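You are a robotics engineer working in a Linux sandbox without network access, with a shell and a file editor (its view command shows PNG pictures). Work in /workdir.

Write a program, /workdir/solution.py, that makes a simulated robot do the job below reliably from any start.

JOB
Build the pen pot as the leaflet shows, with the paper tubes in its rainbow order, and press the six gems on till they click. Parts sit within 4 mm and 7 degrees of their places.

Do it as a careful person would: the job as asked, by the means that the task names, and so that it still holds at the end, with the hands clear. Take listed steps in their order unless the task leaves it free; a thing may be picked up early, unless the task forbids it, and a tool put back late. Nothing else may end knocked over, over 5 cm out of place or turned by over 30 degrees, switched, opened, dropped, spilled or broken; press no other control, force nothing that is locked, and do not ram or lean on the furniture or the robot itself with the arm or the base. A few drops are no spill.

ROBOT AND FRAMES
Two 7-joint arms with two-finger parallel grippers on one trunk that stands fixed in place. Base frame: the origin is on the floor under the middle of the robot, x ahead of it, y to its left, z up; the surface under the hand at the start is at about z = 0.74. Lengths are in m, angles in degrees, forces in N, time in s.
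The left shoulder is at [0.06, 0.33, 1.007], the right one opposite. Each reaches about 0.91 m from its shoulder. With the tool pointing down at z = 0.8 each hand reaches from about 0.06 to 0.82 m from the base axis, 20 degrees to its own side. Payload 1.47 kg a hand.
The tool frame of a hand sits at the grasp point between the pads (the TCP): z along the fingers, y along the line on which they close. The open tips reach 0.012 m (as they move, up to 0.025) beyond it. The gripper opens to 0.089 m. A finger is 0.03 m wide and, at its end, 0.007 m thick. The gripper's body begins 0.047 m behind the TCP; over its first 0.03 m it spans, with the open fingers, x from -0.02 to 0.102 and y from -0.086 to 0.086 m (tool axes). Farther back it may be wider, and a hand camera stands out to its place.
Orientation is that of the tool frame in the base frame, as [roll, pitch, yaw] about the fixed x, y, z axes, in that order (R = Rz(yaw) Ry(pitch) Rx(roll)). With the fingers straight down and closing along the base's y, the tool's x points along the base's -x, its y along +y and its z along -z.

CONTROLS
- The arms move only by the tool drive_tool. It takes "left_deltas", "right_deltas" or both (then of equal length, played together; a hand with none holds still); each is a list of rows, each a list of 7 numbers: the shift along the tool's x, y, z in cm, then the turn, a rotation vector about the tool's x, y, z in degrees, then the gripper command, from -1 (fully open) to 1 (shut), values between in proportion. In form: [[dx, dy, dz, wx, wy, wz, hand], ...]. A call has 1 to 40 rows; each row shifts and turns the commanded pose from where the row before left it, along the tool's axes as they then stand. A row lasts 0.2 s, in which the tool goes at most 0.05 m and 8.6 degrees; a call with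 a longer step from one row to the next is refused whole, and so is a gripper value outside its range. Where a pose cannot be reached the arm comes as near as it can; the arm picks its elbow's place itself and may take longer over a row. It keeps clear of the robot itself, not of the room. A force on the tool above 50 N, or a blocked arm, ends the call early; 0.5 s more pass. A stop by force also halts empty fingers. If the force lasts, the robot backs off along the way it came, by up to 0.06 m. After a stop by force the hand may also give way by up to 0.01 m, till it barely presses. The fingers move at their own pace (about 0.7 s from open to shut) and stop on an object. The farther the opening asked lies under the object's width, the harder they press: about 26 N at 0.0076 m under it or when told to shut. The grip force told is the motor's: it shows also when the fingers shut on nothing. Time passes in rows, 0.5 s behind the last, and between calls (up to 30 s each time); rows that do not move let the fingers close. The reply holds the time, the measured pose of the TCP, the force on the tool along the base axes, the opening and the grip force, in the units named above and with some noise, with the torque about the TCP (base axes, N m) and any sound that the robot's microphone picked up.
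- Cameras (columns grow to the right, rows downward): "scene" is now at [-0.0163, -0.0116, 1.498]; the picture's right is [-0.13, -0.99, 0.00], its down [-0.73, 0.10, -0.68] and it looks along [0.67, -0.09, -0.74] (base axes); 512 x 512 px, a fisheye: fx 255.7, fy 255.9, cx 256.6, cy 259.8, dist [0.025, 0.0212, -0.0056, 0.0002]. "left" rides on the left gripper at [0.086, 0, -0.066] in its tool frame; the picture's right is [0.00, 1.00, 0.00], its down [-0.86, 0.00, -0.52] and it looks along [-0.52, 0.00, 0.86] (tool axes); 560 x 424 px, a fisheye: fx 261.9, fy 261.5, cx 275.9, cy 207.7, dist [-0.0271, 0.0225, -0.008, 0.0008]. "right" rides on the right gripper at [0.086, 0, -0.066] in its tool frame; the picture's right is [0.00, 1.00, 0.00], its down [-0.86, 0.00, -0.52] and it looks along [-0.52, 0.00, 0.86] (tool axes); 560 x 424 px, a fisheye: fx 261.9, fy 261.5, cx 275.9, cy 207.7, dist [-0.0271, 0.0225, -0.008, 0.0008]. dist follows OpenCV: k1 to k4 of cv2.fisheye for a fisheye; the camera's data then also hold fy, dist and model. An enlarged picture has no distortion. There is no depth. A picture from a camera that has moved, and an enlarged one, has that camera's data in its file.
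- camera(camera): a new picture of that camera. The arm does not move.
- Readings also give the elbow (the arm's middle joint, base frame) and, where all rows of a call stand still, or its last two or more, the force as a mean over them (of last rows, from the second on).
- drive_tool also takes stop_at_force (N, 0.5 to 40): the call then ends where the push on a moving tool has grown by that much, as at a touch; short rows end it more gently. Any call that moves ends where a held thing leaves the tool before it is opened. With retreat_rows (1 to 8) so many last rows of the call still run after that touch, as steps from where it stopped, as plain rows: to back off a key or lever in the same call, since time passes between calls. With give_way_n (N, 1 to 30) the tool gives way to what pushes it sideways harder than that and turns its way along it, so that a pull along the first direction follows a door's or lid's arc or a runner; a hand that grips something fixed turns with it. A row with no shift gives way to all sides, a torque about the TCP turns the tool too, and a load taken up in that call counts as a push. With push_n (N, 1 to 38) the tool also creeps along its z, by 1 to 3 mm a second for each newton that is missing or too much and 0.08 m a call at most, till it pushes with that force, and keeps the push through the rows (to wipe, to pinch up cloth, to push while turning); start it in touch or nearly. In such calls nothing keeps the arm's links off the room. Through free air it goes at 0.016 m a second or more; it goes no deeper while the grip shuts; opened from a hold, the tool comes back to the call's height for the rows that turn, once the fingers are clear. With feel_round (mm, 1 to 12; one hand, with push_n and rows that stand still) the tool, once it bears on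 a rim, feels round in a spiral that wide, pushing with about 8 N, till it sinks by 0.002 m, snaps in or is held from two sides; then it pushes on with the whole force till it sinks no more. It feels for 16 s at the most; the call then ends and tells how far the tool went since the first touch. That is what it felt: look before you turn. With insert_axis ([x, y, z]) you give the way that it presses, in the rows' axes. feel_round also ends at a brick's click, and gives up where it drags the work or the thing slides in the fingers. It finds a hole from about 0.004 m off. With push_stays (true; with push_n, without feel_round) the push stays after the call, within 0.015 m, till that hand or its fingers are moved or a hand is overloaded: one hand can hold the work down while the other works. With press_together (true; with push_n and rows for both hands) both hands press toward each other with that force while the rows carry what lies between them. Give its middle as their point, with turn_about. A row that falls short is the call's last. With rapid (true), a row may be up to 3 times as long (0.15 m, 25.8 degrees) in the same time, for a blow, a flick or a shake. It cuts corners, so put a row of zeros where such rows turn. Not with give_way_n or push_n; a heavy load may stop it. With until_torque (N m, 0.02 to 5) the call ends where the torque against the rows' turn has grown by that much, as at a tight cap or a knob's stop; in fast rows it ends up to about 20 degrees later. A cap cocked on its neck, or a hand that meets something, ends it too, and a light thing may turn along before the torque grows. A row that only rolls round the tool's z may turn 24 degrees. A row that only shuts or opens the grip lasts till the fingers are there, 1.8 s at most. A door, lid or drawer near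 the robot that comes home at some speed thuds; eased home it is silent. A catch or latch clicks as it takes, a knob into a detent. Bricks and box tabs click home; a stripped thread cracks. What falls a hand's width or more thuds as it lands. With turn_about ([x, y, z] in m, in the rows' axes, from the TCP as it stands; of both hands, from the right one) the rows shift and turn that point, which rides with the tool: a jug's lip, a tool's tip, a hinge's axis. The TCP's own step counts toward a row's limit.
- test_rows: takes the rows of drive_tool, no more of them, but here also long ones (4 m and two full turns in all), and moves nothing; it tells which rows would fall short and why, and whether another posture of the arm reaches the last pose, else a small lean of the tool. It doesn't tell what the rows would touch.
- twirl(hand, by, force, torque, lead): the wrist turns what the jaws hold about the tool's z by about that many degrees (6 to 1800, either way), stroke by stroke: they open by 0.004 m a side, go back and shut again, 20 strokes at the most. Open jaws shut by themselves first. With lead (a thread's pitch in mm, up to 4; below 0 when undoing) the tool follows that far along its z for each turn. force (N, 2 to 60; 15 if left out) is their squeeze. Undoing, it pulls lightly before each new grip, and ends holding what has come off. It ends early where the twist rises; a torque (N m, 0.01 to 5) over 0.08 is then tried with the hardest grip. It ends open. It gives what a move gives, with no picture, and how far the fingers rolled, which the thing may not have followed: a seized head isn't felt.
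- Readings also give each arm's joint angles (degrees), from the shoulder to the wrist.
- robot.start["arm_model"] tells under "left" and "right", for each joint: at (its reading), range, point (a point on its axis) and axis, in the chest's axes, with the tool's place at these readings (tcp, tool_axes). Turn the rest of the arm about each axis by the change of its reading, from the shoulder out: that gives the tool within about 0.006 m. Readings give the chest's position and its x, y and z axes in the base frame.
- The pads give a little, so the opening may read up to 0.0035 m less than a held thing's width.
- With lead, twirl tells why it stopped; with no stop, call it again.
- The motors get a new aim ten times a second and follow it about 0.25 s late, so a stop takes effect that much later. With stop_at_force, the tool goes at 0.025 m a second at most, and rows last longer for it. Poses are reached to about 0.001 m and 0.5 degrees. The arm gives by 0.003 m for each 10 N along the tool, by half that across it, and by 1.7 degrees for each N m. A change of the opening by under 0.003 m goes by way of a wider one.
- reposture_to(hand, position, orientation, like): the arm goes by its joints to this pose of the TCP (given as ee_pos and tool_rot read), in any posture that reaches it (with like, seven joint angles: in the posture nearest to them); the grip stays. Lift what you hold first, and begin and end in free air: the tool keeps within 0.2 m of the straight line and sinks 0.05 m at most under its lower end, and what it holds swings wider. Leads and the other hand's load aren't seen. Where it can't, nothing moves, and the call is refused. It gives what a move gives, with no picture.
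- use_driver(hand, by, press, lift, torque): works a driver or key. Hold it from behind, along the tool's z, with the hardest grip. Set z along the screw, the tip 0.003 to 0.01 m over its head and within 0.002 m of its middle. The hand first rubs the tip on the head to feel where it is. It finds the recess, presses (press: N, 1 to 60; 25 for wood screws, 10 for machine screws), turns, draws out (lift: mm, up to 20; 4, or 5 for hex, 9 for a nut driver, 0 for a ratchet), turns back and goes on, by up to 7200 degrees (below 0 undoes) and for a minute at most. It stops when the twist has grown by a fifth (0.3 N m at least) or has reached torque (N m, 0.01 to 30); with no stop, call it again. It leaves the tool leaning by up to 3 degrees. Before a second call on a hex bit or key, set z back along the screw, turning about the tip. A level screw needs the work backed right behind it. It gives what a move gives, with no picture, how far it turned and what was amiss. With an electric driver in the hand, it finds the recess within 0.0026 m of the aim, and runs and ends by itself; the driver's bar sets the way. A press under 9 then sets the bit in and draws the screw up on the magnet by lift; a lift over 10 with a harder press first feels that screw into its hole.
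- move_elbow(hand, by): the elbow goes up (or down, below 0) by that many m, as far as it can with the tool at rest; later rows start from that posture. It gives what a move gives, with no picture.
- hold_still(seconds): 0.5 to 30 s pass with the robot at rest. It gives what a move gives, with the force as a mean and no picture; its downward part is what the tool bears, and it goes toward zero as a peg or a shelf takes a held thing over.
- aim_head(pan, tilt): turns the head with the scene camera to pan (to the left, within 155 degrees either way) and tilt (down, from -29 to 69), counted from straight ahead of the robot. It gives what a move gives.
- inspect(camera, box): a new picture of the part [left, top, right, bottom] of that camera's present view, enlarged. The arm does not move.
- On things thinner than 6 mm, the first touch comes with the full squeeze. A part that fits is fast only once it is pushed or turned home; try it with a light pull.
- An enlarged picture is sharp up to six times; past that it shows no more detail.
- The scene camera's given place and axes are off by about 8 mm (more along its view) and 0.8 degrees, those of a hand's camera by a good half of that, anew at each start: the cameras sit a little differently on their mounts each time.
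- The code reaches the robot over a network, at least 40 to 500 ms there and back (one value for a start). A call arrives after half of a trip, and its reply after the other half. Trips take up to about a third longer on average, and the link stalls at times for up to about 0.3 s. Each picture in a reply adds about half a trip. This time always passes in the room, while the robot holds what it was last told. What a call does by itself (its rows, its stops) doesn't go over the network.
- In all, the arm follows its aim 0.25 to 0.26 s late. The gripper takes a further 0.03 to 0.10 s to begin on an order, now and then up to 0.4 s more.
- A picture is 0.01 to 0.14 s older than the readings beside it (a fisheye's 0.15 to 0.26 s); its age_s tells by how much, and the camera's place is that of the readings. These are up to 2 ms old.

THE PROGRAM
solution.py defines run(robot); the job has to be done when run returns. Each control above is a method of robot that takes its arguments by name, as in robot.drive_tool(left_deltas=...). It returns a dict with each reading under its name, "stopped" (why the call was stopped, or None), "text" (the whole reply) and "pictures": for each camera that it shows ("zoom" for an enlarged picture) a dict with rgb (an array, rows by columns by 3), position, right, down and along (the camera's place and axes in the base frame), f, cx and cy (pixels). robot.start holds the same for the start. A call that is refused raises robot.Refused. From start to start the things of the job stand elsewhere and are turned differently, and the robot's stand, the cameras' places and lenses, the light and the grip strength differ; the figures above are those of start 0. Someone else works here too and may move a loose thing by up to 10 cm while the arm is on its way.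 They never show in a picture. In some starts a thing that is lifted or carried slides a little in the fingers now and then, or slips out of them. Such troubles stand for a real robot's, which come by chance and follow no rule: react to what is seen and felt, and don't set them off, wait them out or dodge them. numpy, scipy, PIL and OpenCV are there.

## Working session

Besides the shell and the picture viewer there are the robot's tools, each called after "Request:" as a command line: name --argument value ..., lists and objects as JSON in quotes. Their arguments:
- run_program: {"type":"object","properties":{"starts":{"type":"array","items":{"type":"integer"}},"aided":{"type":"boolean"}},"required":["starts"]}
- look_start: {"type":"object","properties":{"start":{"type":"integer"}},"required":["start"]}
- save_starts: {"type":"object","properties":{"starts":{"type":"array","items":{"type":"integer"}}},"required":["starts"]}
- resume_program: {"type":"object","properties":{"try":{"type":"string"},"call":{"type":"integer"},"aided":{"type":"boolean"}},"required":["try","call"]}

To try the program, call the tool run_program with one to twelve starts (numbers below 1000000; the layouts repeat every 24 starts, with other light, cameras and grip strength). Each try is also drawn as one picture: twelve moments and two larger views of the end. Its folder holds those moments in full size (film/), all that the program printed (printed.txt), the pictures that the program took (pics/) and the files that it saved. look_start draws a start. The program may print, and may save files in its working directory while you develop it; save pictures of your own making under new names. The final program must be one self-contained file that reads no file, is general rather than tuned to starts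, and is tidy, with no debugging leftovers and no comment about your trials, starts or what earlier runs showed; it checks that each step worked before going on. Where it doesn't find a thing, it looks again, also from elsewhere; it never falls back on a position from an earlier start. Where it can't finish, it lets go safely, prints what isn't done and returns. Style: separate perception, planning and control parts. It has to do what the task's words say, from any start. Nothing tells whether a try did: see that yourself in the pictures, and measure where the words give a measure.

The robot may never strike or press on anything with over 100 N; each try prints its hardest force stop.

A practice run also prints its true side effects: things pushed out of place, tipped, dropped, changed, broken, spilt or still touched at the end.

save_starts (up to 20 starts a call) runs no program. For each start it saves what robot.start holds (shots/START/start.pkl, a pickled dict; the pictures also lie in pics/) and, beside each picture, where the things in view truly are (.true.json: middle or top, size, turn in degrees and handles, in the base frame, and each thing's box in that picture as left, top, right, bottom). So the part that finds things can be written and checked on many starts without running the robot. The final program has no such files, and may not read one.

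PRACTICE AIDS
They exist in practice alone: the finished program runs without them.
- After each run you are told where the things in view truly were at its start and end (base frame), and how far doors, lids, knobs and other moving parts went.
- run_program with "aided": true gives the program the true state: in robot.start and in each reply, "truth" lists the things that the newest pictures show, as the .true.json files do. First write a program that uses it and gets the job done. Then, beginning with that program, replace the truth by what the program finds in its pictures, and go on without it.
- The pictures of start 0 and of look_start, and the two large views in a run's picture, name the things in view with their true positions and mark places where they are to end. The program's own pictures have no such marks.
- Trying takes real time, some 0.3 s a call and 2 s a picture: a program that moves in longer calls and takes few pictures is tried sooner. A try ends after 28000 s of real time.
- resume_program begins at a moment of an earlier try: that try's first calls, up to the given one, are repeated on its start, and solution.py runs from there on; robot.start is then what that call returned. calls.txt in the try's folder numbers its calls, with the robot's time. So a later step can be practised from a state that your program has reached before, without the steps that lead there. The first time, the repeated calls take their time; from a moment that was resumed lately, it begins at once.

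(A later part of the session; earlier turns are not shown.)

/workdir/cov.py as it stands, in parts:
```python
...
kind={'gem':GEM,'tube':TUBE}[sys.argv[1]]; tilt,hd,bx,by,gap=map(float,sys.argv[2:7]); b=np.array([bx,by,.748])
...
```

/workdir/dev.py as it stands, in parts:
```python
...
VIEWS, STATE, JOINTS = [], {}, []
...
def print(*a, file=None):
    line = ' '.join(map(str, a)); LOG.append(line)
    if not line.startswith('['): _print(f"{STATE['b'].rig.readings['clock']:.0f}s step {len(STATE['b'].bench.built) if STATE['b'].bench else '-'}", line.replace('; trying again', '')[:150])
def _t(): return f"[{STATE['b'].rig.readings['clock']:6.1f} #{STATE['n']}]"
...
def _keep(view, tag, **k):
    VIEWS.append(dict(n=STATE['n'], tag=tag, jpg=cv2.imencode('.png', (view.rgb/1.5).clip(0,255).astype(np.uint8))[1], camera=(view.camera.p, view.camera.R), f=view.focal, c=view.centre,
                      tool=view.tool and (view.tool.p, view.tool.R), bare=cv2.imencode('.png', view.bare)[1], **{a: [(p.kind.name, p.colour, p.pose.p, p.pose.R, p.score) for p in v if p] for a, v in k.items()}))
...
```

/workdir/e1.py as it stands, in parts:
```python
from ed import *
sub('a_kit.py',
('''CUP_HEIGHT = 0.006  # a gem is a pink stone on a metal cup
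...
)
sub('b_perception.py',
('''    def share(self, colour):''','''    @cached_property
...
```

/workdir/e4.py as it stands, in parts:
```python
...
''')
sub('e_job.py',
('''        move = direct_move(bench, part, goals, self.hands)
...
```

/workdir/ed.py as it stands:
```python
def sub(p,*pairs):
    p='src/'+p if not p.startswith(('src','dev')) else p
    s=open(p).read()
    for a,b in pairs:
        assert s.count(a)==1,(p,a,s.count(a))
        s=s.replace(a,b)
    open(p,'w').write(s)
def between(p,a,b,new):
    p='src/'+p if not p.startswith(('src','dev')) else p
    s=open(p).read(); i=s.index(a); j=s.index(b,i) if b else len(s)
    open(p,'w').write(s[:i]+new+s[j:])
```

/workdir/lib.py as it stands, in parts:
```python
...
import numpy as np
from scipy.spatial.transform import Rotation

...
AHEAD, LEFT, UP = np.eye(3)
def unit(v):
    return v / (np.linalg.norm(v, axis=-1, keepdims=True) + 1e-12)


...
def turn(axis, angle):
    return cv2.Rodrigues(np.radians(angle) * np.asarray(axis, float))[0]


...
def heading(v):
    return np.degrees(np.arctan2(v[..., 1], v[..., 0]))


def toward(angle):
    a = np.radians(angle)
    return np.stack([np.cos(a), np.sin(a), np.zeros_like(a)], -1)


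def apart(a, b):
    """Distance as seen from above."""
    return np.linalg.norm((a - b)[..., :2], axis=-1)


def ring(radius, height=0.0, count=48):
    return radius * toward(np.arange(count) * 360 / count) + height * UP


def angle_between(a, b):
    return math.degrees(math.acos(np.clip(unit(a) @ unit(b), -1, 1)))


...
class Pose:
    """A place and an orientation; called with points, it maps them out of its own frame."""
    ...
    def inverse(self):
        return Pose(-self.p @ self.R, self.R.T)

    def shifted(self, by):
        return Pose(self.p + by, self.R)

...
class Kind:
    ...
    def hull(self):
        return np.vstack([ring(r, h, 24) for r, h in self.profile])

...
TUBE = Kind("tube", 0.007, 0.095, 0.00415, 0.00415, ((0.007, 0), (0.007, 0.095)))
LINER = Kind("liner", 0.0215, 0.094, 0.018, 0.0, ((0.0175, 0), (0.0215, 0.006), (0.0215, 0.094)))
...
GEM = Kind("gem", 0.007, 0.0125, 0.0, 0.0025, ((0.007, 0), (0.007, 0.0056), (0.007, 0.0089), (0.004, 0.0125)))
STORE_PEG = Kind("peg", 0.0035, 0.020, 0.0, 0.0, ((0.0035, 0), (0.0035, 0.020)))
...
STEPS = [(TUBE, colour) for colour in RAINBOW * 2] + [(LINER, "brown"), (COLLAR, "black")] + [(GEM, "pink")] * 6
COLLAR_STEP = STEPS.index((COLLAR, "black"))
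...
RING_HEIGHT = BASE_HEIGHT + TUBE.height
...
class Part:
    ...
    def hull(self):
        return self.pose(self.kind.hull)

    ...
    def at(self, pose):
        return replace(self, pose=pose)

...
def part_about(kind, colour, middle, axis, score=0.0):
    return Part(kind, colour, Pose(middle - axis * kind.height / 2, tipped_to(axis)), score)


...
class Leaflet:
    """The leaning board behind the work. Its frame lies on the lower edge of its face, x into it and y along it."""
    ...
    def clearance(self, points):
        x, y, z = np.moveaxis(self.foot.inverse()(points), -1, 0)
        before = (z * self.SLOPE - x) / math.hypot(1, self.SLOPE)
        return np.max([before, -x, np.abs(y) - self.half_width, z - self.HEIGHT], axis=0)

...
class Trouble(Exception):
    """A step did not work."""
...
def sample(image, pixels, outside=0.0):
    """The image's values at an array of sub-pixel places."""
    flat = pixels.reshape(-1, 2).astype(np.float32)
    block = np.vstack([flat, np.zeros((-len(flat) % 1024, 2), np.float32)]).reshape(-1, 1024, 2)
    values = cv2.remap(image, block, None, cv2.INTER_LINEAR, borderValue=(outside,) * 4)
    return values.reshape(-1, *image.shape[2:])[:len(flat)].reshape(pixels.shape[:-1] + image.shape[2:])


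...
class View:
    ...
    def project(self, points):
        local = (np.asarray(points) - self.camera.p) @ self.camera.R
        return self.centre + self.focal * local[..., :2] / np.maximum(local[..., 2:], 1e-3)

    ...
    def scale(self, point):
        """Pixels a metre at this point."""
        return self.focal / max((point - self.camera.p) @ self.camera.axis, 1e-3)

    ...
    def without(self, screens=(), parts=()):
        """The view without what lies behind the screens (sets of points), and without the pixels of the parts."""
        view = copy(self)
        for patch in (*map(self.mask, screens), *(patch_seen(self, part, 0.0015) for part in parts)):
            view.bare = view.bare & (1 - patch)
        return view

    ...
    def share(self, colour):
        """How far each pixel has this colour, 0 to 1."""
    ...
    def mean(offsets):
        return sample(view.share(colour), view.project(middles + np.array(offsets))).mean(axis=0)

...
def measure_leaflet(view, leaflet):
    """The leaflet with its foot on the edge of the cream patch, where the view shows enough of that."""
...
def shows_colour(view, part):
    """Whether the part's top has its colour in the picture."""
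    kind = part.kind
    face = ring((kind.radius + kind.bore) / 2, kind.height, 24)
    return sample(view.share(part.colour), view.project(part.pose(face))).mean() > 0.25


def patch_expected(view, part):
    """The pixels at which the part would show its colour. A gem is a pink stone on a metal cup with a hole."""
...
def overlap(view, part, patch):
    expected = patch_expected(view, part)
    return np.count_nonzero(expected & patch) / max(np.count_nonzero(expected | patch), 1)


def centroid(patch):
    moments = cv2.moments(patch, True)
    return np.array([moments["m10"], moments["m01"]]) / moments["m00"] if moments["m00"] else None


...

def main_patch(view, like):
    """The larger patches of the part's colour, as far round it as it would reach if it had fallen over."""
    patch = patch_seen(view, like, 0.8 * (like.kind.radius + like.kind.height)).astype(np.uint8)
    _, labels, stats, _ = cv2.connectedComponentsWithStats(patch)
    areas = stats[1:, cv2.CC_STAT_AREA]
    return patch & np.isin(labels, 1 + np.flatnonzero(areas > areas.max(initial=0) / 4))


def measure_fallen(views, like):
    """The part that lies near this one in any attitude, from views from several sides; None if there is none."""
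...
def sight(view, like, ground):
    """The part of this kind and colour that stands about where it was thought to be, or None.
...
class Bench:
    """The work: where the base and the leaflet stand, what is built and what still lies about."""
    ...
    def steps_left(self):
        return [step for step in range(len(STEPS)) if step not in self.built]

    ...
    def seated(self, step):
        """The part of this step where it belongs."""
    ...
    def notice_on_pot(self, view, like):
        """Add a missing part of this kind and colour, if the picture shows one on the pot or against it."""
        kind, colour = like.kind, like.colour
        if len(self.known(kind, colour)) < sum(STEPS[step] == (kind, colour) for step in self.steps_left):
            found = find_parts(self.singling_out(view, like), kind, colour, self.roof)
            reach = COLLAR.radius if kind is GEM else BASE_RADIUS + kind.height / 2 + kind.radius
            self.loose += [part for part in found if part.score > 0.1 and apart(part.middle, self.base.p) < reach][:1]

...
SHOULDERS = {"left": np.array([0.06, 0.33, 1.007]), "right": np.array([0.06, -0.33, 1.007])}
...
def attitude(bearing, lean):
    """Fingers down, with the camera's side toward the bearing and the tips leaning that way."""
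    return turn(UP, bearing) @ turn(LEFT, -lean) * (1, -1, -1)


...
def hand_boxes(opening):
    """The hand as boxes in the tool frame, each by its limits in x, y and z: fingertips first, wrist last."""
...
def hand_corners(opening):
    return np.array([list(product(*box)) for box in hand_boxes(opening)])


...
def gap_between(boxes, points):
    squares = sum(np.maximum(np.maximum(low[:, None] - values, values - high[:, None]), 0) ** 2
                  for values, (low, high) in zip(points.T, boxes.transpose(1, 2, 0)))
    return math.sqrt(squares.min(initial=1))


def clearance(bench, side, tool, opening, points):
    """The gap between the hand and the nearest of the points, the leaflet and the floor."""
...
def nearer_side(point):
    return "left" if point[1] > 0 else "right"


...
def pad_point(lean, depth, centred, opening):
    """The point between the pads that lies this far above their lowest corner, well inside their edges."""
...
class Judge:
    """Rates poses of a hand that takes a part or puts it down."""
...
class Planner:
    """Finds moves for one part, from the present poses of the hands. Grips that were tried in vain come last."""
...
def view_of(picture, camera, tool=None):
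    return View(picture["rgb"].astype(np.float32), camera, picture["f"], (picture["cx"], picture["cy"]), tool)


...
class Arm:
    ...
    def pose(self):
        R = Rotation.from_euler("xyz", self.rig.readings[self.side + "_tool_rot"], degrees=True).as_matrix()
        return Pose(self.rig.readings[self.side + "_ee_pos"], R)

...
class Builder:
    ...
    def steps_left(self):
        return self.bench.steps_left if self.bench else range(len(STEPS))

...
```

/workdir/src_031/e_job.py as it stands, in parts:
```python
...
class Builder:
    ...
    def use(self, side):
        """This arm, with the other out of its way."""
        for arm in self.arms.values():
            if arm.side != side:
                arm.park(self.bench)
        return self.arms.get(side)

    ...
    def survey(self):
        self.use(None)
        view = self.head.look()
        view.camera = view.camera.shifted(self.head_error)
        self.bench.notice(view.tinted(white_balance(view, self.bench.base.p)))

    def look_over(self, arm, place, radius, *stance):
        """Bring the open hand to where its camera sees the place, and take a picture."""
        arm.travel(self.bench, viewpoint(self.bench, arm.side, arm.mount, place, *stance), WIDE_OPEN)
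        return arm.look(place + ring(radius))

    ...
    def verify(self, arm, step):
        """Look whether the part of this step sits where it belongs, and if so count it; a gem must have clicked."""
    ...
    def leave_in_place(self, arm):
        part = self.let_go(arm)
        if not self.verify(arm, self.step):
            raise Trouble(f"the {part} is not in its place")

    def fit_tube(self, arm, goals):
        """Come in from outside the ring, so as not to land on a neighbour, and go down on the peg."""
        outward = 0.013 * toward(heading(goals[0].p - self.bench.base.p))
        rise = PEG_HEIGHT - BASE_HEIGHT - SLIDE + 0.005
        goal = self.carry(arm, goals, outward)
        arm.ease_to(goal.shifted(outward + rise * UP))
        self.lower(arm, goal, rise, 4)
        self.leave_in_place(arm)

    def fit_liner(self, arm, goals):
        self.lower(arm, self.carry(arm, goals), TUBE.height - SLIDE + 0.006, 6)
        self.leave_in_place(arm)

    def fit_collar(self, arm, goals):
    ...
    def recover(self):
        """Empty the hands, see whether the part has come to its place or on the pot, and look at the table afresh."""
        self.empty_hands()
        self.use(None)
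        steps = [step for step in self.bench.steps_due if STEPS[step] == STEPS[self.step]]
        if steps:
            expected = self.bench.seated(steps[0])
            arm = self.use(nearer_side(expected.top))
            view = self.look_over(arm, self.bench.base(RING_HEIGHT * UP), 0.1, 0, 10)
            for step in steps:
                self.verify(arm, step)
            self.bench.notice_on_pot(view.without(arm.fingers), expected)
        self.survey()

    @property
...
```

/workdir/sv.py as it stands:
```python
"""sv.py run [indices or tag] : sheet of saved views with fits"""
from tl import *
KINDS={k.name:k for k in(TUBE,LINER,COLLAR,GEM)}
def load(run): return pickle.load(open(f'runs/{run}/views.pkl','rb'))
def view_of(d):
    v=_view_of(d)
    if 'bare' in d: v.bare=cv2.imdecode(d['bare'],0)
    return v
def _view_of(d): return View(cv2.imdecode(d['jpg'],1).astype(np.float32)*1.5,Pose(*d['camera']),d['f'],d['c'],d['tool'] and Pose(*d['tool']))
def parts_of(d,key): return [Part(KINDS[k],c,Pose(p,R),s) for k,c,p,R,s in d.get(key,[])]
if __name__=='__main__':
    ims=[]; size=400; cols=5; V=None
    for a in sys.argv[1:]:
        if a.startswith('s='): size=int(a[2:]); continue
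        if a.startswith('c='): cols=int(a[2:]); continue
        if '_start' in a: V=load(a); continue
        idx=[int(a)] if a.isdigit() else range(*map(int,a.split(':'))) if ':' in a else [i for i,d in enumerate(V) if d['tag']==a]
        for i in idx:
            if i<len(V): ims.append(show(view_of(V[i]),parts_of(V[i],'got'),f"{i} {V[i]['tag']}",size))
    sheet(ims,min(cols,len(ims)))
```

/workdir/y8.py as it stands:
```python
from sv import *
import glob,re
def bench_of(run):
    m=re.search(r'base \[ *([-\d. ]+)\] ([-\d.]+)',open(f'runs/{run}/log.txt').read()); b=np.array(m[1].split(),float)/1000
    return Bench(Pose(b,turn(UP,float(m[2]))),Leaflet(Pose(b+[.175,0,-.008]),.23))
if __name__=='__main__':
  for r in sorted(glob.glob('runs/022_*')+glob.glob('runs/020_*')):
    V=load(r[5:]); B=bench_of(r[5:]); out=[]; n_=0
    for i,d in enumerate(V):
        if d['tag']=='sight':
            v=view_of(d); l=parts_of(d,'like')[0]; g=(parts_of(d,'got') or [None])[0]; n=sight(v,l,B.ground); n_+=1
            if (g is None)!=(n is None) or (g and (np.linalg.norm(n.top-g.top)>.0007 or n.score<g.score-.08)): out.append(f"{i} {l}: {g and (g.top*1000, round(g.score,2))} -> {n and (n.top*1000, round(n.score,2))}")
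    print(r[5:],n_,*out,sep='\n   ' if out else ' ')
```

View /workdir/v/b.png

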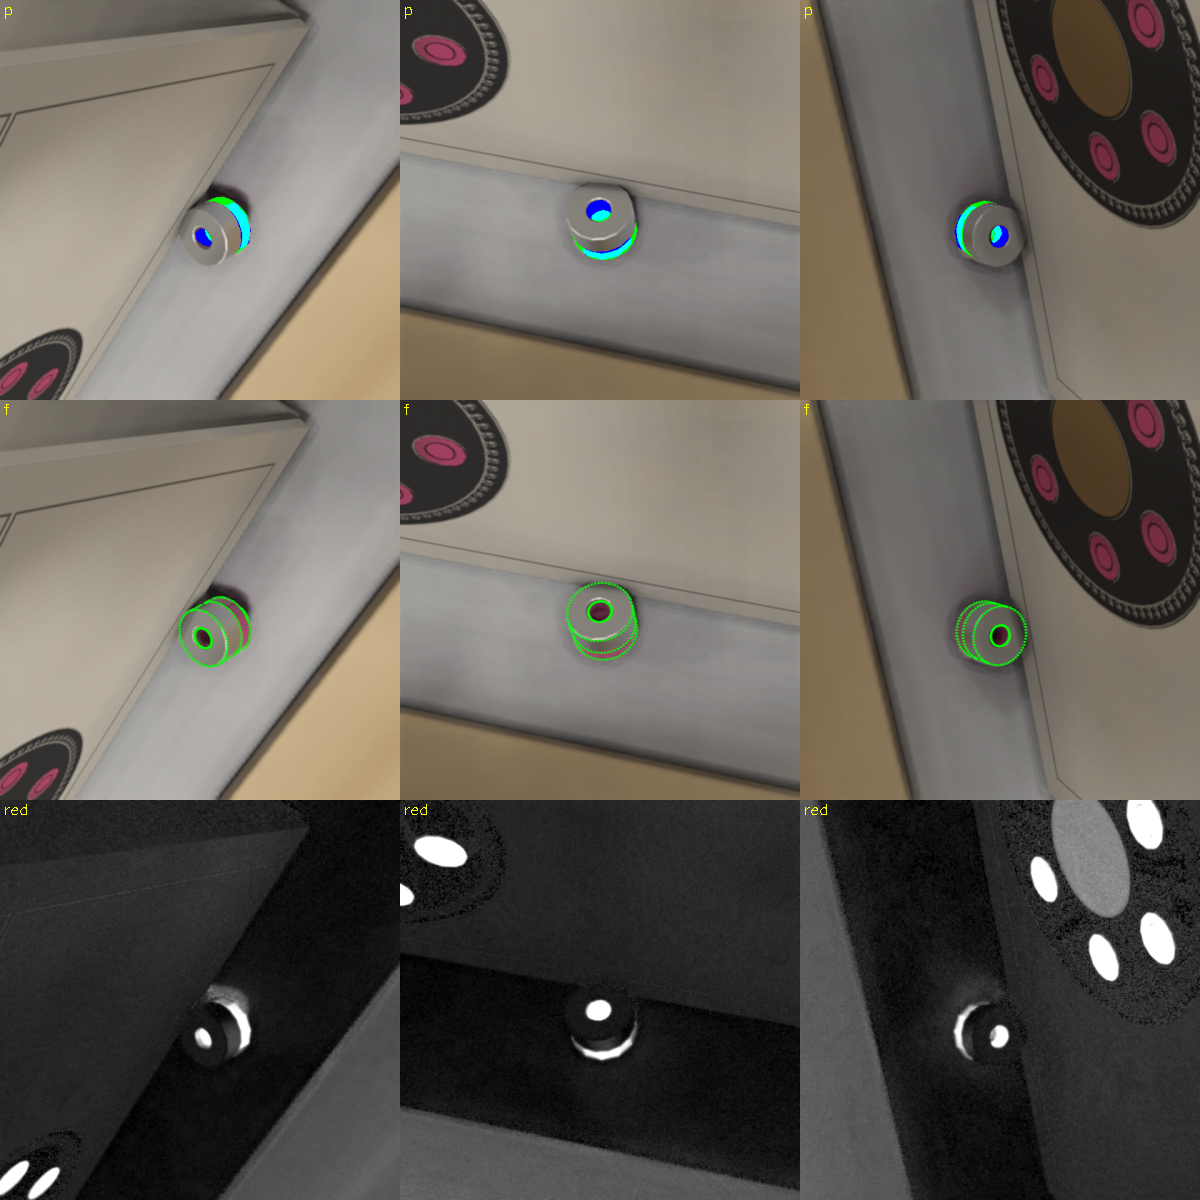

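```bash
cd /workdir && R="022_start11 022_start4 023_start1 023_start3 023_start7 023_start8 025_start10 025_start31 025_start32 025_start9 028_start1 028_start7 028_start8 028_start9 029_start49 029_start53 029_start54 029_start56 029_start59 031_start76 031_start77 031_start79 031_start80 031_start82 031_start83"; echo $R > fallen_runs.txt
python - <<'EOF'
from ed import *
between('b_perception.py','def centroid(patch):','def main_patch(', '''def way_onto(patch, target, grain=3):
    """The shift, in pixels, that lays most of the one patch on the other."""
    coarse, corners = [], []
    for image in (patch, target):
        x, y, width, height = cv2.boundingRect(image)
        cut = np.pad(image[y:y + height, x:x + width], (0, grain)).astype(np.float32)
        coarse.append(cv2.resize(cut, None, fx=1 / grain, fy=1 / grain, interpolation=cv2.INTER_AREA))
        corners.append(np.array([x, y]))
    common = correlate(coarse[1], coarse[0], method="fft")
    best = np.argwhere(common > 0.9 * common.max()).mean(axis=0) - coarse[0].shape + 1
    return corners[1] - corners[0] + grain * best[::-1]


def onto_patches(views, patches, part):
    """The part shifted until the colour that it would show lies on the patches, and rated by the overlap.

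    One view cannot tell how high it lies; then it keeps its level.
    """
    for _ in range(2):
        weights, pull = np.diag([1e-6, 1e-6, 1e-3]), np.zeros(3)
        for view, patch in zip(views, patches):
            expected, ray = patch_expected(view, part), unit(part.middle - view.camera.p)
            if expected.any() and patch.any():
                across = np.eye(3) - np.outer(ray, ray)
                weights = weights + across
                pull += across @ view.camera.R[:, :2] @ way_onto(expected, patch) / view.scale(part.middle)
        part = part.at(part.pose.shifted(np.linalg.solve(weights, pull)))
    return replace(part, score=np.mean([overlap(view, part, patch) for view, patch in zip(views, patches)]))


''')
sub('a_kit.py',("from scipy.spatial","from scipy.signal import correlate\nfrom scipy.spatial"))
EOF
cat ed.py; ./build.sh; grep -n "centroid" lib.py; python a1.py 031_start80 120
```

```text
def sub(p,*pairs):
    p='src/'+p if not p.startswith(('src','dev')) else p
    s=open(p).read()
    for a,b in pairs:
        assert s.count(a)==1,(p,a,s.count(a))
        s=s.replace(a,b)
    open(p,'w').write(s)
def between(p,a,b,new):
    p='src/'+p if not p.startswith(('src','dev')) else p
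    s=open(p).read(); i=s.index(a); j=s.index(b,i) if b else len(s)
    open(p,'w').write(s[:i]+new+s[j:])
[ 707.  -191.1  746.7] 0.00011459665254114654
[np.uint64(1267), np.uint64(1474), np.uint64(1087)]
[(array([ 702.9, -192.4,  747.1]), 141, -160, np.float64(0.49)), (array([ 703.1, -192.8,  747.1]), 141, -140, np.float64(0.44)), (array([ 703.4, -192.1,  747.5]), 154, -166, np.float64(0.41)), (array([ 702.8, -191.8,  747.3]), 141, 180, np.float64(0.41))]
[(array([ 703. , -192.6,  746.9]), 142, -149, np.float64(0.49)), (array([ 702.9, -192.4,  747.2]), 141, -160, np.float64(0.49)), (array([ 703.1, -192.5,  747.1]), 143, -151, np.float64(0.49)), (array([ 703.2, -192.2,  747.3]), 147, -164, np.float64(0.48))]
[(array([ 703. , -192.5,  747. ]), 142, -154, np.float64(0.5)), (array([ 702.9, -192.4,  747.1]), 140, -157, np.float64(0.49)), (array([ 703.1, -192.3,  747.1]), 145, -162, np.float64(0.49)), (array([ 703. , -192.4,  747.2]), 144, -155, np.float64(0.49))]
[(array([ 703.1, -192.7,  746.6]), 145, -154, np.float64(0.84)), (array([ 703.1, -192.6,  746.6]), 145, -155, np.float64(0.84)), (array([ 703.1, -192.6,  746.6]), 145, -155, np.float64(0.84)), (array([ 703.1, -192.7,  746.5]), 145, -154, np.float64(0.84))]
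```

```bash
cd /workdir && cat > z8b.py <<'EOF'
from y8 import *
for r in sys.argv[1:]:
    V=load(r); i=0; seen=[]
    try: S=pickle.load(open(f'runs/{r}/states.pkl','rb')); d=S[min(S)]; L=Leaflet(Pose(*d['leaf'][:2]).shifted(.006*UP*(r<'026')),d['leaf'][2])
    except FileNotFoundError: L=None
    for e in V[12:40]:
        if L and r<'028' and e['tag']=='notice' and e['tool']: L=measure_leaflet(view_of(e),L)
    k=0
    while i<len(V):
        d=V[i]; j=i+1
        if d['tag']=='measure_fallen':
            while j<len(V) and V[j]['tag']==d['tag'] and V[j]['n']==d['n']: j+=1
            l=parts_of(d,'like')[0]; g=(parts_of(d,'got') or [None])[0]
            if sum(apart(l.middle,m)<.01 for m in seen)<2:
                seen.append(l.middle)
                vs=[view_of(e).without([L.corners] if L and r<'028' else []) for e in V[i:j]]
                t=time.process_time(); n=measure_fallen(vs,l)
                s=lambda p:p and f'{p.middle*1000} t{p.pose.tilt:.0f} h{heading(p.pose.axis):.0f} sc {p.score:.2f}'
                same=(g is None and n is None) or (g and n and np.linalg.norm(g.middle-n.middle)<.0007 and angle_between(g.pose.axis,n.pose.axis)<4)
                print(r,i,l,('same '+(f't{n.pose.tilt:.0f} {n.score:.2f}' if n else 'None')) if same else f'{s(g)} -> {s(n)}',f'{time.process_time()-t:.1f}s',flush=True)
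        i=j
EOF
R=($(cat fallen_runs.txt)); (python z8b.py ${R[@]:0:12} > o1.txt 2>&1 &  python z8b.py ${R[@]:12} > o2.txt 2>&1; wait); cat o1.txt o2.txt
```

```text
022_start11 96 gem same t131 0.88 2.8s
022_start11 107 gem same None 1.2s
022_start11 114 gem same t90 0.85 3.0s
022_start4 76 purple tube [ 662.4 -323.1  754.8] t90 h58 sc 0.95 -> [ 662.4 -323.1  754.8] t90 h-122 sc 0.96 4.3s
022_start4 120 gem same t40 0.87 2.6s
023_start1 97 gem same None 2.8s
023_start3 18 red tube [719.4   1.9 770.5] t18 h156 sc 0.27 -> [738.1  -6.3 771.8] t68 h156 sc 0.81 4.1s
023_start3 25 red tube [764.2 -18.5 749.1] t17 h137 sc 0.21 -> [738.3  -6.2 771.8] t68 h156 sc 0.89 4.1s
023_start3 36 red tube [710.3 -45.  758. ] t18 h-74 sc 0.25 -> [712.6 -58.3 767.2] t73 h96 sc 0.79 5.0s
023_start3 43 red tube [716.6 -79.8 770.5] t12 h54 sc 0.33 -> [712.5 -56.9 766.4] t77 h96 sc 0.91 4.1s
023_start3 50 red tube [710.  -44.8 757.7] t18 h-74 sc 0.24 -> [712.4 -57.2 766.7] t75 h96 sc 0.90 5.0s
023_start3 56 red tube same t76 0.93 4.1s
023_start3 82 green tube same t90 0.96 2.8s
023_start3 100 red tube [708.9 -42.1 740. ] t21 h-163 sc 0.33 -> [721.  -49.8 753.2] t90 h160 sc 0.79 6.1s
023_start3 119 red tube [724.2 -57.4 754.4] t89 h-38 sc 0.89 -> [724.3 -57.4 754.1] t90 h142 sc 0.87 3.1s
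023_start3 129 red tube [724.2 -57.5 754. ] t90 h-38 sc 0.90 -> [724.2 -57.5 753.9] t90 h142 sc 0.90 3.4s
023_start3 134 red tube same t90 0.91 3.3s
023_start3 141 red tube same t90 0.86 3.0s
023_start3 156 green tube same t90 0.83 3.3s
023_start7 82 liner [500.1  37.6 769.4] t90 h-66 sc 0.66 -> [500.1  37.7 769.3] t90 h114 sc 0.80 4.2s
023_start7 88 liner [464.4 147.7 769.4] t90 h-75 sc 0.74 -> [465.1 144.9 769.3] t90 h105 sc 0.84 4.8s
023_start7 96 liner [465.7 145.5 792. ] t180 h102 sc 0.82 -> [465.7 145.5 794.5] t180 h70 sc 0.77 5.5s
023_start7 101 liner [464.  140.9 769.3] t91 h-90 sc 0.67 -> [464.1 141.2 769.4] t90 h90 sc 0.78 5.0s
023_start7 137 liner [ 425.8 -305.9  791.8] t0 h-59 sc 0.69 -> [ 425.8 -305.8  794.5] t180 h71 sc 0.75 4.1s
023_start7 162 gem same t1 0.81 2.6s
023_start7 189 gem same None 2.8s
023_start7 196 gem same None 3.1s
023_start8 69 purple tube same t70 0.95 3.3s
023_start8 83 liner [535.2 216.  767.5] t89 h40 sc 0.58 -> [535.  215.7 768.3] t90 h40 sc 0.77 3.5s
025_start10 91 gem same t90 0.87 2.4s
025_start31 54 yellow tube same t90 0.82 2.4s
025_start31 60 yellow tube same t90 0.84 2.3s
025_start31 101 gem same None 1.5s
025_start31 125 gem same t90 0.88 3.2s
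025_start31 142 gem same t90 0.88 3.3s
025_start31 148 gem same t90 0.85 3.1s
025_start32 44 purple tube same t90 0.84 1.2s
025_start32 49 purple tube [ 445.3 -179.2  754.5] t90 h70 sc 0.90 -> [ 445.3 -179.2  754.5] t90 h-110 sc 0.90 2.0s
025_start32 83 purple tube same t90 0.90 2.1s
025_start32 130 gem same t5 0.81 2.6s
025_start32 135 gem same None 1.1s
025_start32 141 gem None -> [ 703.2 -192.5  746.8] t145 h-155 sc 0.91 2.5s
025_start32 146 gem same t5 0.81 2.6s
025_start32 187 gem None -> [ 703.1 -192.5  746.6] t144 h-155 sc 0.92 2.5s
025_start9 56 green tube None -> [803.6  29.3 753.7] t89 h-166 sc 0.87 1.9s
025_start9 75 green tube same t89 0.84 1.8s
025_start9 89 green tube None -> [803.9  29.4 753.8] t89 h-166 sc 0.88 1.9s
025_start9 109 green tube same t90 0.83 1.9s
025_start9 135 green tube [811.8  29.5 732.9] t52 h19 sc 0.52 -> [803.6  29.4 754.5] t89 h-166 sc 0.86 1.7s
025_start9 142 green tube same t89 0.86 1.8s
028_start1 66 collar [573.8 227.  753.1] t10 h-14 sc 0.51 -> [575.6 227.  757.4] t0 h60 sc 0.88 5.3s
028_start1 73 collar same None 3.7s
028_start1 82 collar same None 4.3s
028_start7 30 yellow tube same t90 0.94 2.0s
028_start7 81 collar same None 4.3s
028_start8 95 gem same t145 0.91 2.8s
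028_start8 103 gem same t90 0.91 3.0s
028_start9 76 collar same t9 0.89 3.9s
029_start49 73 collar same None 5.1s
029_start49 83 collar same None 5.1s
029_start53 97 gem same t1 0.86 1.7s
029_start54 73 collar same t7 0.67 7.0s
029_start56 36 purple tube [ 540.5 -224.9  797. ] t1 h19 sc 0.62 -> [ 540.1 -225.   794.7] t0 h121 sc 0.93 2.4s
029_start56 101 gem same t145 0.92 2.6s
029_start56 108 gem same t90 0.90 3.0s
029_start59 91 gem same t131 0.88 2.9s
029_start59 112 gem same t90 0.91 2.7s
031_start76 106 gem same t42 0.79 2.7s
031_start77 113 gem same t1 0.90 1.7s
031_start79 64 purple tube same t89 0.90 2.4s
031_start79 119 gem same t89 0.92 2.4s
031_start79 129 gem same t89 0.91 2.7s
031_start80 120 gem None -> [ 703.1 -192.6  746.6] t145 h-155 sc 0.84 2.6s
031_start80 135 gem None -> [ 703.3 -193.   747.3] t145 h-152 sc 0.74 2.9s
031_start82 55 yellow tube same t90 0.89 2.4s
031_start82 73 purple tube same t90 0.94 2.4s
031_start83 115 gem same t131 0.86 2.9s
031_start83 127 gem same t90 0.76 2.9s
```

```bash
cd /workdir && cat > y8b.py <<'EOF'
from y8 import *
n_=0
for r in sys.argv[1:]:
    r=r[5:]; V=load(r); 
    try: B=bench_of(r)
    except Exception: continue
    for i,d in enumerate(V):
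        if d['tag']=='sight' and d['like'][0][0]=='gem':
            v=view_of(d); l=parts_of(d,'like')[0]; g=(parts_of(d,'got') or [None])[0]; n=sight(v,l,B.ground); n_+=1
            if (g is None)!=(n is None) or (g and (np.linalg.norm(n.top-g.top)>.0004 or n.score<g.score-.06)): print(r,f"{i} {l}: {g and (g.top*1000, round(g.score,2))} -> {n and (n.top*1000, round(n.score,2))}")
print(n_)
EOF
(python y8b.py runs/029_* > o1.txt 2>&1 &  python y8b.py runs/031_* > o2.txt 2>&1; wait); cat o1.txt o2.txt; grep -h "STRESS" runs/031_*/log.txt | awk '{print $NF}' | sort | tr '\n' ' '; echo; for r in runs/031_*; do python - $r <<'EOF'
import sys,re
L=open(sys.argv[1]+'/log.txt').read().split('\n')
k=[i for i,l in enumerate(L) if 'measure_at collar' in l]
print(sys.argv[1][5:],len(k),[round((float(m[1])**2+float(m[2])**2)**.5,1) for i in k for m in [re.search(r'd_top\[ *([-\d.]+) +([-\d.]+)',L[i])]])
EOF
done
```

```text
92
91
0.0302 0.0304 0.0305 0.0308 0.0308 0.0308 0.0308 0.0309 0.0309 0.031 0.031 0.031 0.0311 0.0311 0.0312 0.0312 0.0313 0.0313 0.0314 0.0314 0.0315 0.0316 0.0316 0.0317 0.0317 0.0317 0.0319 0.0319 0.0319 0.032 0.032 0.032 0.032 0.032 0.0321 0.0321 0.0321 0.0325 0.0328 0.0328 0.0331 0.0333 0.0334 0.0335 0.0337 0.0338 0.034 0.0341 
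031_start72 0 []
031_start73 0 []
031_start74 0 []
031_start75 0 []
031_start76 0 []
031_start77 0 []
031_start78 0 []
031_start79 0 []
031_start80 0 []
031_start81 0 []
031_start82 0 []
031_start83 0 []
```

```bash
cd /workdir && for r in runs/031_*; do python - $r <<'EOF'
import sys,re
L=open(sys.argv[1]+'/log.txt').read().split('\n')
k=[i for i,l in enumerate(L) if re.search('measure_at +collar',l)]
print(sys.argv[1][5:],len(k),[round((float(m[1])**2+float(m[2])**2)**.5,1) for i in k for m in [re.search(r'd_top\[ *([-\d.]+) +([-\d.]+)',L[i])]], [l[:60] for l in L if not l.startswith('[') and l][:5])
EOF
done
```

```text
031_start72 10 [0.6, 0.4, 1.5, 1.9, 1.6, 1.1, 2.3, 2.6, 2.3, 3.2] ['The pen pot is built.']
031_start73 10 [0.1, 1.1, 2.5, 0.7, 2.1, 2.1, 1.4, 1.2, 2.3, 1.4] ['The pen pot is built.']
031_start74 10 [0.4, 0.7, 0.1, 0.6, 0.4, 0.8, 0.9, 0.9, 2.7, 1.6] ['The pen pot is built.']
031_start75 10 [0.2, 1.3, 0.4, 0.2, 0.3, 1.6, 0.4, 1.4, 0.3, 0.6] ['the gem slipped out of the fingers; trying again', 'The pen pot is built.']
031_start76 10 [0.6, 0.2, 1.1, 1.5, 1.4, 1.1, 2.3, 1.9, 0.9, 1.0] ['The pen pot is built.']
031_start77 10 [0.7, 0.6, 0.9, 1.4, 1.0, 1.3, 1.0, 1.3, 1.6, 2.0] ['the gem slipped out of the fingers; trying again', 'The pen pot is built.']
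031_start78 10 [1.1, 0.1, 2.2, 2.4, 2.2, 1.6, 0.7, 1.1, 0.7, 0.6] ['The pen pot is built.']
031_start79 10 [0.3, 0.5, 0.1, 1.0, 1.1, 0.7, 0.6, 0.7, 0.5, 1.2] ['the purple tube slipped out of the fingers; trying again', 'the gem slipped out of the fingers; trying again', 'there is no room to take the gem; trying again', 'there is no room to take the gem; trying again', 'there is no room to take the gem; trying again']
031_start80 12 [0.3, 0.3, 7.4, 2.2, 1.2, 7.3, 1.6, 0.2, 2.5, 2.2, 1.6, 1.3] ['the gem is not where it was seen; trying again', 'the gem is not where it was seen; trying again', 'the gem is not where it was seen; trying again', 'the gem is not where it was seen; trying again', 'the gem is not where it was seen; trying again']
031_start81 10 [0.5, 0.4, 3.8, 4.0, 0.8, 0.6, 0.4, 1.2, 1.1, 0.5] ['The pen pot is built.']
031_start82 11 [3.2, 0.1, 1.1, 0.9, 0.3, 1.1, 0.1, 0.6, 0.4, 1.1, 1.8] ['the purple tube slipped out of the fingers; trying again', 'the yellow tube slipped out of the fingers; trying again', 'the fingers met something on their way to the collar; trying', 'The pen pot is built.']
031_start83 10 [0.4, 0.6, 1.1, 1.3, 2.6, 2.6, 0.8, 1.5, 1.0, 0.1] ['the fingers met something on their way to the gem; trying ag', 'The pen pot is built.']
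```

```bash
cd /workdir && cat cov.py; grep -h -B3 -A12 "gem slipped" runs/0[23]*/log.txt | grep -E "left the tool" | sed 's/.*stopped in row/row/' | cut -c1-30 | tr '\n' ' '; grep -c "slipped" runs/02[2-9]*/log.txt runs/031*/log.txt | awk -F: '{n++; s+=$2; k+=($2>0)} END{print n,s,k}'; grep -h "slipped" runs/02[2-9]*/log.txt runs/031*/log.txt | awk '{print $(NF-7)}' | sort | uniq -c
```

```text
"""cov.py kind tilt heading bx by gap : map of the cheapest pick"""
import sys,importlib,os
L=importlib.import_module(os.environ.get('LIB','lib')); globals().update({k:v for k,v in vars(L).items() if not k.startswith('__')})
import time
kind={'gem':GEM,'tube':TUBE}[sys.argv[1]]; tilt,hd,bx,by,gap=map(float,sys.argv[2:7]); b=np.array([bx,by,.748])
B=Bench(Pose(b),Leaflet(Pose(b+[.13+gap/1000,0,-.002]),.23))
for s in range(14 if kind is GEM else 11): B.built[s]=B.seated(s)
B.pegs=[Part(STORE_PEG,'',Pose(b+[x,y*s,0])) for x in (-.005,.065) for y in (.14,.205,.27) for s in (1,-1)]
xs=np.array(eval(os.environ.get('XS','[160,150,140,120,100,80,60,40,0,-40,-60,-80,-100]')))/1000; ys=np.array(eval(os.environ.get('YS','[200,110,85,60,30,0,-30,-60,-85,-110,-200]')))/1000
t0=time.time(); n=0; print('     '+''.join(f'{y*1000:5.0f}' for y in ys))
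for x in xs:
    row=''
    for y in ys:
        ax=turn(UP,hd)@turn(LEFT,tilt)@UP; m=b+[x,y,0]; m[2]=B.floor(m)+rest_height(kind,ax); p=part_about(kind,'pink',m,ax,1); B.loose=[p]
        if apart(p.pose(kind.shell),b).min()<.05 or B.leaflet.clearance(p.hull).min()<0: row+='    #'; continue
        P=Planner(B,p,dict(PARKING)); n+=1; row+=f'{P.picks[0].cost:4.0f}{P.picks[0].side[0]}' if P.picks else '    .'
    print(f'{x*1000:5.0f}'+row,flush=True)
print(f'{(time.time()-t0)/n:.2f}s each')
row 18 (right hand): the held  row 13 (right hand): the held  row 18 (right hand): the held  row 16 (right hand): the held  40 53 17
      5 collar
     17 gem
      3 liner
     28 tube
```

```bash
cd /workdir && export XS='[120,100,80,60,40,20,0,-20,-40,-60,-80]' YS='[110,85,60,40,20,0,-20,-40,-60,-85,-110]'; (python cov.py gem 90 30 .545 -.055 45 > o1.txt & python cov.py gem 90 30 .695 .045 45 > o2.txt; wait); paste o1.txt o2.txt; grep -h -B4 "gem slipped" runs/02[2-9]*/log.txt runs/031*/log.txt | grep -E "took|>>|held" | cut -c1-120 | head -70
```

```text
Still running in the background as job /tmp/bash_jobs.1000/ac544da15150 (pid 10612).
```

```bash
cd /workdir && paste o1.txt o2.txt; ps aux | grep cov.py | head
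```

```text
       110   85   60   40   20    0  -20  -40  -60  -85 -110	       110   85   60   40   20    0  -20  -40  -60  -85 -110
  120   2r   2r   2r   4r  11l  12r  11r   5r   1r   1r   1r	  120  11l  11l  11l  11l  12l  16l  20r  17r  12r   9r   9r
  100   2r   2r   2r   5r  11r  12r  11r  11r   4r   1r   1r	  100  10l  11l  11l  17l  31l    .    .  27r   9r   3r   3r
   80   9l   2l   3l   8r  17l  14r  12r  11r  11r   1r   1r	   80  10l  10l  12l  23l    .    .    .  39r  26r   3r   3r
   60   3l   3l   6l  36l    .    .    .  24r  11r  10r   6r	   60  10l  11l  19l    .    .    .    .    .  29r  18r  11r
   40   2l   3l  20l    #    #    #    #    #  13r  10r   4r	   40  11l  12l  24l    #    #    #    #    #  29r  20r   5r
   20   6l   7l  32l    #    #    #    #    #  17r  11r   3r	   20   9l  13l  37l    #    #    #    #    #  23r  12l   3r
    0   9l   8l  35l    #    #    #    #    #  27r  11r   8r	    0  12l  14l  31l    #    #    #    #    #  28r   6l   5r
	  -20   6l  15l  22l    #    #    #    #    #  27l   5l  10r
	  -40   2l  15l  20l    #    #    #    #    #  15l   5l   1r
	  -60   2l  12r  19l  20l  30r  47r  16l   7l   5l   4l   3r
	  -80   2l   2l   7l   7l   7l   7l   5l   5l   4l   4l   3l
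	5.85s each
agent    10640  0.0  0.0   4320  2668 ?        S    04:30   0:00 grep cov.py
```

```bash
cd /workdir && pkill -f cov.py; cat > a3.py <<'EOF'
from tl import *
def shove(self):
    part,bench=self.part,self.bench
    low=self.judge.points[self.judge.points[:,2]<part.hull[:,2].max()+0.03]
    spine,shell=np.linspace(part.pose.p,part.top,5),part.pose(part.kind.shell)
    best,least=None,60
    for way in toward(np.arange(0,360,15)):
        path=spine+np.linspace(0,0.07,15)[:,None,None]*way
        room=np.minimum(apart(path[:,:,None],low).min(axis=(1,2)),bench.leaflet.clearance(path).min(axis=1))
        if room.min()<min(room[0],part.kind.radius)-0.002: continue
        for side,bearing,lean,aside in product(SHOULDERS,range(0,360,15),range(-30,55,12),(-.006,0,.006)):
            R=attitude(bearing,lean)
            at=Pose(part.middle+aside*np.cross(UP,way)-R@pad_point(lean,0.004,True,0),R)
            if self.judge.cost(side,at,0,at.inverse()@part.pose)>least: continue
            start=at
            while gap_between(hand_boxes(0),start.inverse()(shell))<0.003: start=start.shifted(-0.004*way)
            end=at.shifted(0.05*way)
            cost=max(self.judge.cost(side,Pose(p,R),0,at.inverse()@part.pose) for p in np.linspace(start.p,end.p,5))+ (aside/.003)**2
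            if cost<least: least,best=cost,(side,round(heading(way)),bearing,lean,aside,round(apart(start.p,at.p)*1000))
    return least,best
for bx,by in ((.545,-.055),(.595,.045),(.645,-.055),(.695,.045),(.695,-.105)):
  b=np.array([bx,by,.748])
  B=Bench(Pose(b),Leaflet(Pose(b+[.175,0,-.002]),.23))
  for s in range(18): B.built[s]=B.seated(s)
  B.pegs=[Part(STORE_PEG,'',Pose(b+[x,y*s,0])) for x in (-.005,.065) for y in (.14,.205,.27) for s in (1,-1)]
  for x,y in ((57,-6),(54,22),(68,0),(80,10))[:int(sys.argv[1])]:
    ax=turn(UP,30)@turn(LEFT,90)@UP; m=b+[x/1000,y/1000,.007]; p=part_about(GEM,'pink',m,ax,1); B.loose=[p]
    P=Planner.__new__(Planner); P.bench,P.part,P.judge=B,p,Judge(B,GEM,p); t=time.time()
    print(bx,by,x,y,shove(P),f'{time.time()-t:.1f}s',flush=True)
EOF
timeout 500 python a3.py 4
```

```text
0.545 -0.055 57 -6 (60, None) 5.5s
0.545 -0.055 54 22 (np.float64(12.719030025139748), ('left', 105, 240, 54, -0.006, 28)) 6.7s
0.545 -0.055 68 0 (60, None) 5.6s
0.545 -0.055 80 10 (np.float64(8.03717708352111), ('left', 120, 255, 54, -0.006, 28)) 6.0s
0.595 0.045 57 -6 (60, None) 5.8s
0.595 0.045 54 22 (60, None) 6.7s
0.595 0.045 68 0 (60, None) 4.3s
0.595 0.045 80 10 (np.float64(8.465634873464241), ('left', 120, 255, 54, -0.006, 28)) 3.6s
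0.645 -0.055 57 -6 (60, None) 4.0s
0.645 -0.055 54 22 (60, None) 4.8s
0.645 -0.055 68 0 (60, None) 2.7s
0.645 -0.055 80 10 (60, None) 1.9s
0.695 0.045 57 -6 (60, None) 2.8s
0.695 0.045 54 22 (60, None) 4.2s
0.695 0.045 68 0 (60, None) 2.3s
0.695 0.045 80 10 (60, None) 1.9s
0.695 -0.105 57 -6 (60, None) 2.9s
0.695 -0.105 54 22 (60, None) 3.8s
0.695 -0.105 68 0 (60, None) 2.6s
0.695 -0.105 80 10 (60, None) 2.1s
```

```bash
cd /workdir && cat > a4.py <<'EOF'
from tl import *
rng=np.random.default_rng(0)
for bx,by in ((.545,-.055),(.645,-.055),(.695,.045)):
  b=np.array([bx,by,.748])
  B=Bench(Pose(b),Leaflet(Pose(b+[.175,0,-.002]),.23))
  for s in range(18): B.built[s]=B.seated(s)
  B.pegs=[Part(STORE_PEG,'',Pose(b+[x,y*s,0])) for x in (-.005,.065) for y in (.14,.205,.27) for s in (1,-1)]
  ax=turn(UP,30)@turn(LEFT,90)@UP; m=b+[.057,-.003,.007]; p=part_about(GEM,'pink',m,ax,1); B.loose=[p]; J=Judge(B,GEM,p); out=[]
  for k in range(60000):
    side=('left','right')[k%2]; bearing,lean,roll=rng.uniform(-180,180),rng.uniform(-40,65),rng.uniform(-50,50); op=rng.choice([0,.03,.06,.089])
    R=attitude(bearing,lean)@turn(AHEAD,roll); C=hand_corners(op)[rng.integers(2)]@R.T
    c=C[C[:,2].argsort()[rng.integers(2)]]; lowz=C[:,2].min()
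    if c[2]-lowz>.007: continue
    off=rng.uniform(0,.004); pos=m+np.array([off,0,0])-c; pos[2]=b[2]+.002-lowz
    t=Pose(pos,R); cost=J.cost(side,t,op,t.inverse()@p.pose)
    if cost<60:
        span=[]
        for sg in (1,-1):
            d=0
            while d<.06 and J.cost(side,t.shifted(sg*(d+.004)*LEFT),op,t.inverse()@p.pose)<80: d+=.004
            span.append(round(d*1000))
        out.append((round(cost,1),side,round(bearing),round(lean),round(roll),op,round(off*1000),span))
  print(bx,len(out)); 
  for o in sorted(out,key=lambda o:o[0])[:12]: print('  ',*o)
EOF
timeout 550 python a4.py
```

```text
0.545 32
   3.2 right 21 -7 46 0.06 3 [20, 60]
   3.4 right 121 59 -7 0.03 3 [8, 60]
   4.2 right 10 -3 47 0.03 3 [4, 56]
   4.2 right 104 60 9 0.0 3 [4, 8]
   4.4 right 125 56 -7 0.03 1 [8, 60]
   4.4 left -25 -4 -49 0.06 1 [8, 12]
   4.9 right 119 59 -3 0.0 4 [8, 4]
   4.9 right 115 56 1 0.0 3 [4, 16]
   5.7 right 138 50 -20 0.06 2 [8, 60]
   5.9 right -164 2 -42 0.0 4 [4, 60]
   5.9 right 86 55 31 0.0 4 [0, 60]
   6.0 right 122 57 -1 0.0 1 [8, 60]
0.645 2
   24.3 right 115 60 -14 0.03 1 [4, 0]
   40.7 right 139 53 -33 0.06 4 [8, 60]
0.695 0
```

```bash
cd /workdir && python - <<'EOF'
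from ed import *
sub('e_job.py',('''            raise Trouble(f"the {part} is not in its place")

''','''            raise Trouble(f"the {part} is not in its place")
        if len(self.bench.steps_due) == 1 and COLLAR_STEP not in self.bench.built:
            self.check_ring(arm)

    def look_into_pot(self, arm, radius):
        return self.look_over(arm, self.bench.base(RING_HEIGHT * UP), radius, 0, 10)

    def check_ring(self, arm):
        """Look whether all that was built in is still there, before the next part makes it hard to get at."""
        view, built = self.look_into_pot(arm, 0.045), self.bench.built
        gone = [built.pop(step) for step in list(built) if not shows_colour(view, built[step])]
        if gone:
            raise Trouble(f"the {gone[0]} is no longer in its place")

'''),
('''        steps = [step for step in self.bench.steps_due if STEPS[step] == STEPS[self.step]]
        if steps:
            expected = self.bench.seated(steps[0])
            arm = self.use(nearer_side(expected.top))
            view = self.look_over(arm, self.bench.base(RING_HEIGHT * UP), 0.1, 0, 10)
            for step in steps:
                self.verify(arm, step)
            self.bench.notice_on_pot(view.without(arm.fingers), expected)
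        self.survey()
''','''        steps = self.bench.steps_due
        expected = self.bench.seated(self.step if self.step in steps else steps[0])
        arm = self.use(nearer_side(expected.top))
        view = self.look_into_pot(arm, 0.1)
        for step in steps:
            self.verify(arm, step)
        self.bench.notice_on_pot(view.without(arm.fingers), expected)
        self.survey()
'''))
EOF
cat >> dev.py <<'EOF'
_lip = Builder.look_into_pot
def look_into_pot(self, arm, radius):
    v = _lip(self, arm, radius); P = list(self.bench.built.values()); _keep(v, 'ring', got=P)
    print(_t(), f'  v{len(VIEWS)-1} ring', [round(float(sample(v.share(p.colour), v.project(p.pose(ring((p.kind.radius + p.kind.bore) / 2, p.kind.height, 24)))).mean()), 2) for p in P])
    return v
Builder.look_into_pot = look_into_pot
EOF
grep -n "steps_due\|steps_left\[0\]" src/*.py
```

```text
src/c_planning.py:28:    def steps_due(self):
src/c_planning.py:30:        return [step for step in self.steps_left if STEPS[step][0] is STEPS[self.steps_left[0]][0]]
src/c_planning.py:52:        tops = [part.top[2] for part in self.built.values() if part.kind is not STEPS[self.steps_left[0]][0]]
src/e_job.py:139:        for step in sorted(bench.steps_due, key=lambda step: not any(map(bench.crowds_pot, bench.known(*STEPS[step])))):
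src/e_job.py:300:        if len(self.bench.steps_due) == 1 and COLLAR_STEP not in self.bench.built:
src/e_job.py:388:        steps = self.bench.steps_due
```

```bash
cd /workdir && python - <<'EOF'
from ed import *
sub('e_job.py',('''        if len(self.bench.steps_due) == 1 and COLLAR_STEP not in self.bench.built:
''','''        if part.kind in (TUBE, LINER) and STEPS[self.bench.steps_left[0]][0] is not part.kind:
'''))
EOF
./build.sh dev.py && python -c "import solution" && awk 'length>120' lib.py | wc -l
```

```text
0
```

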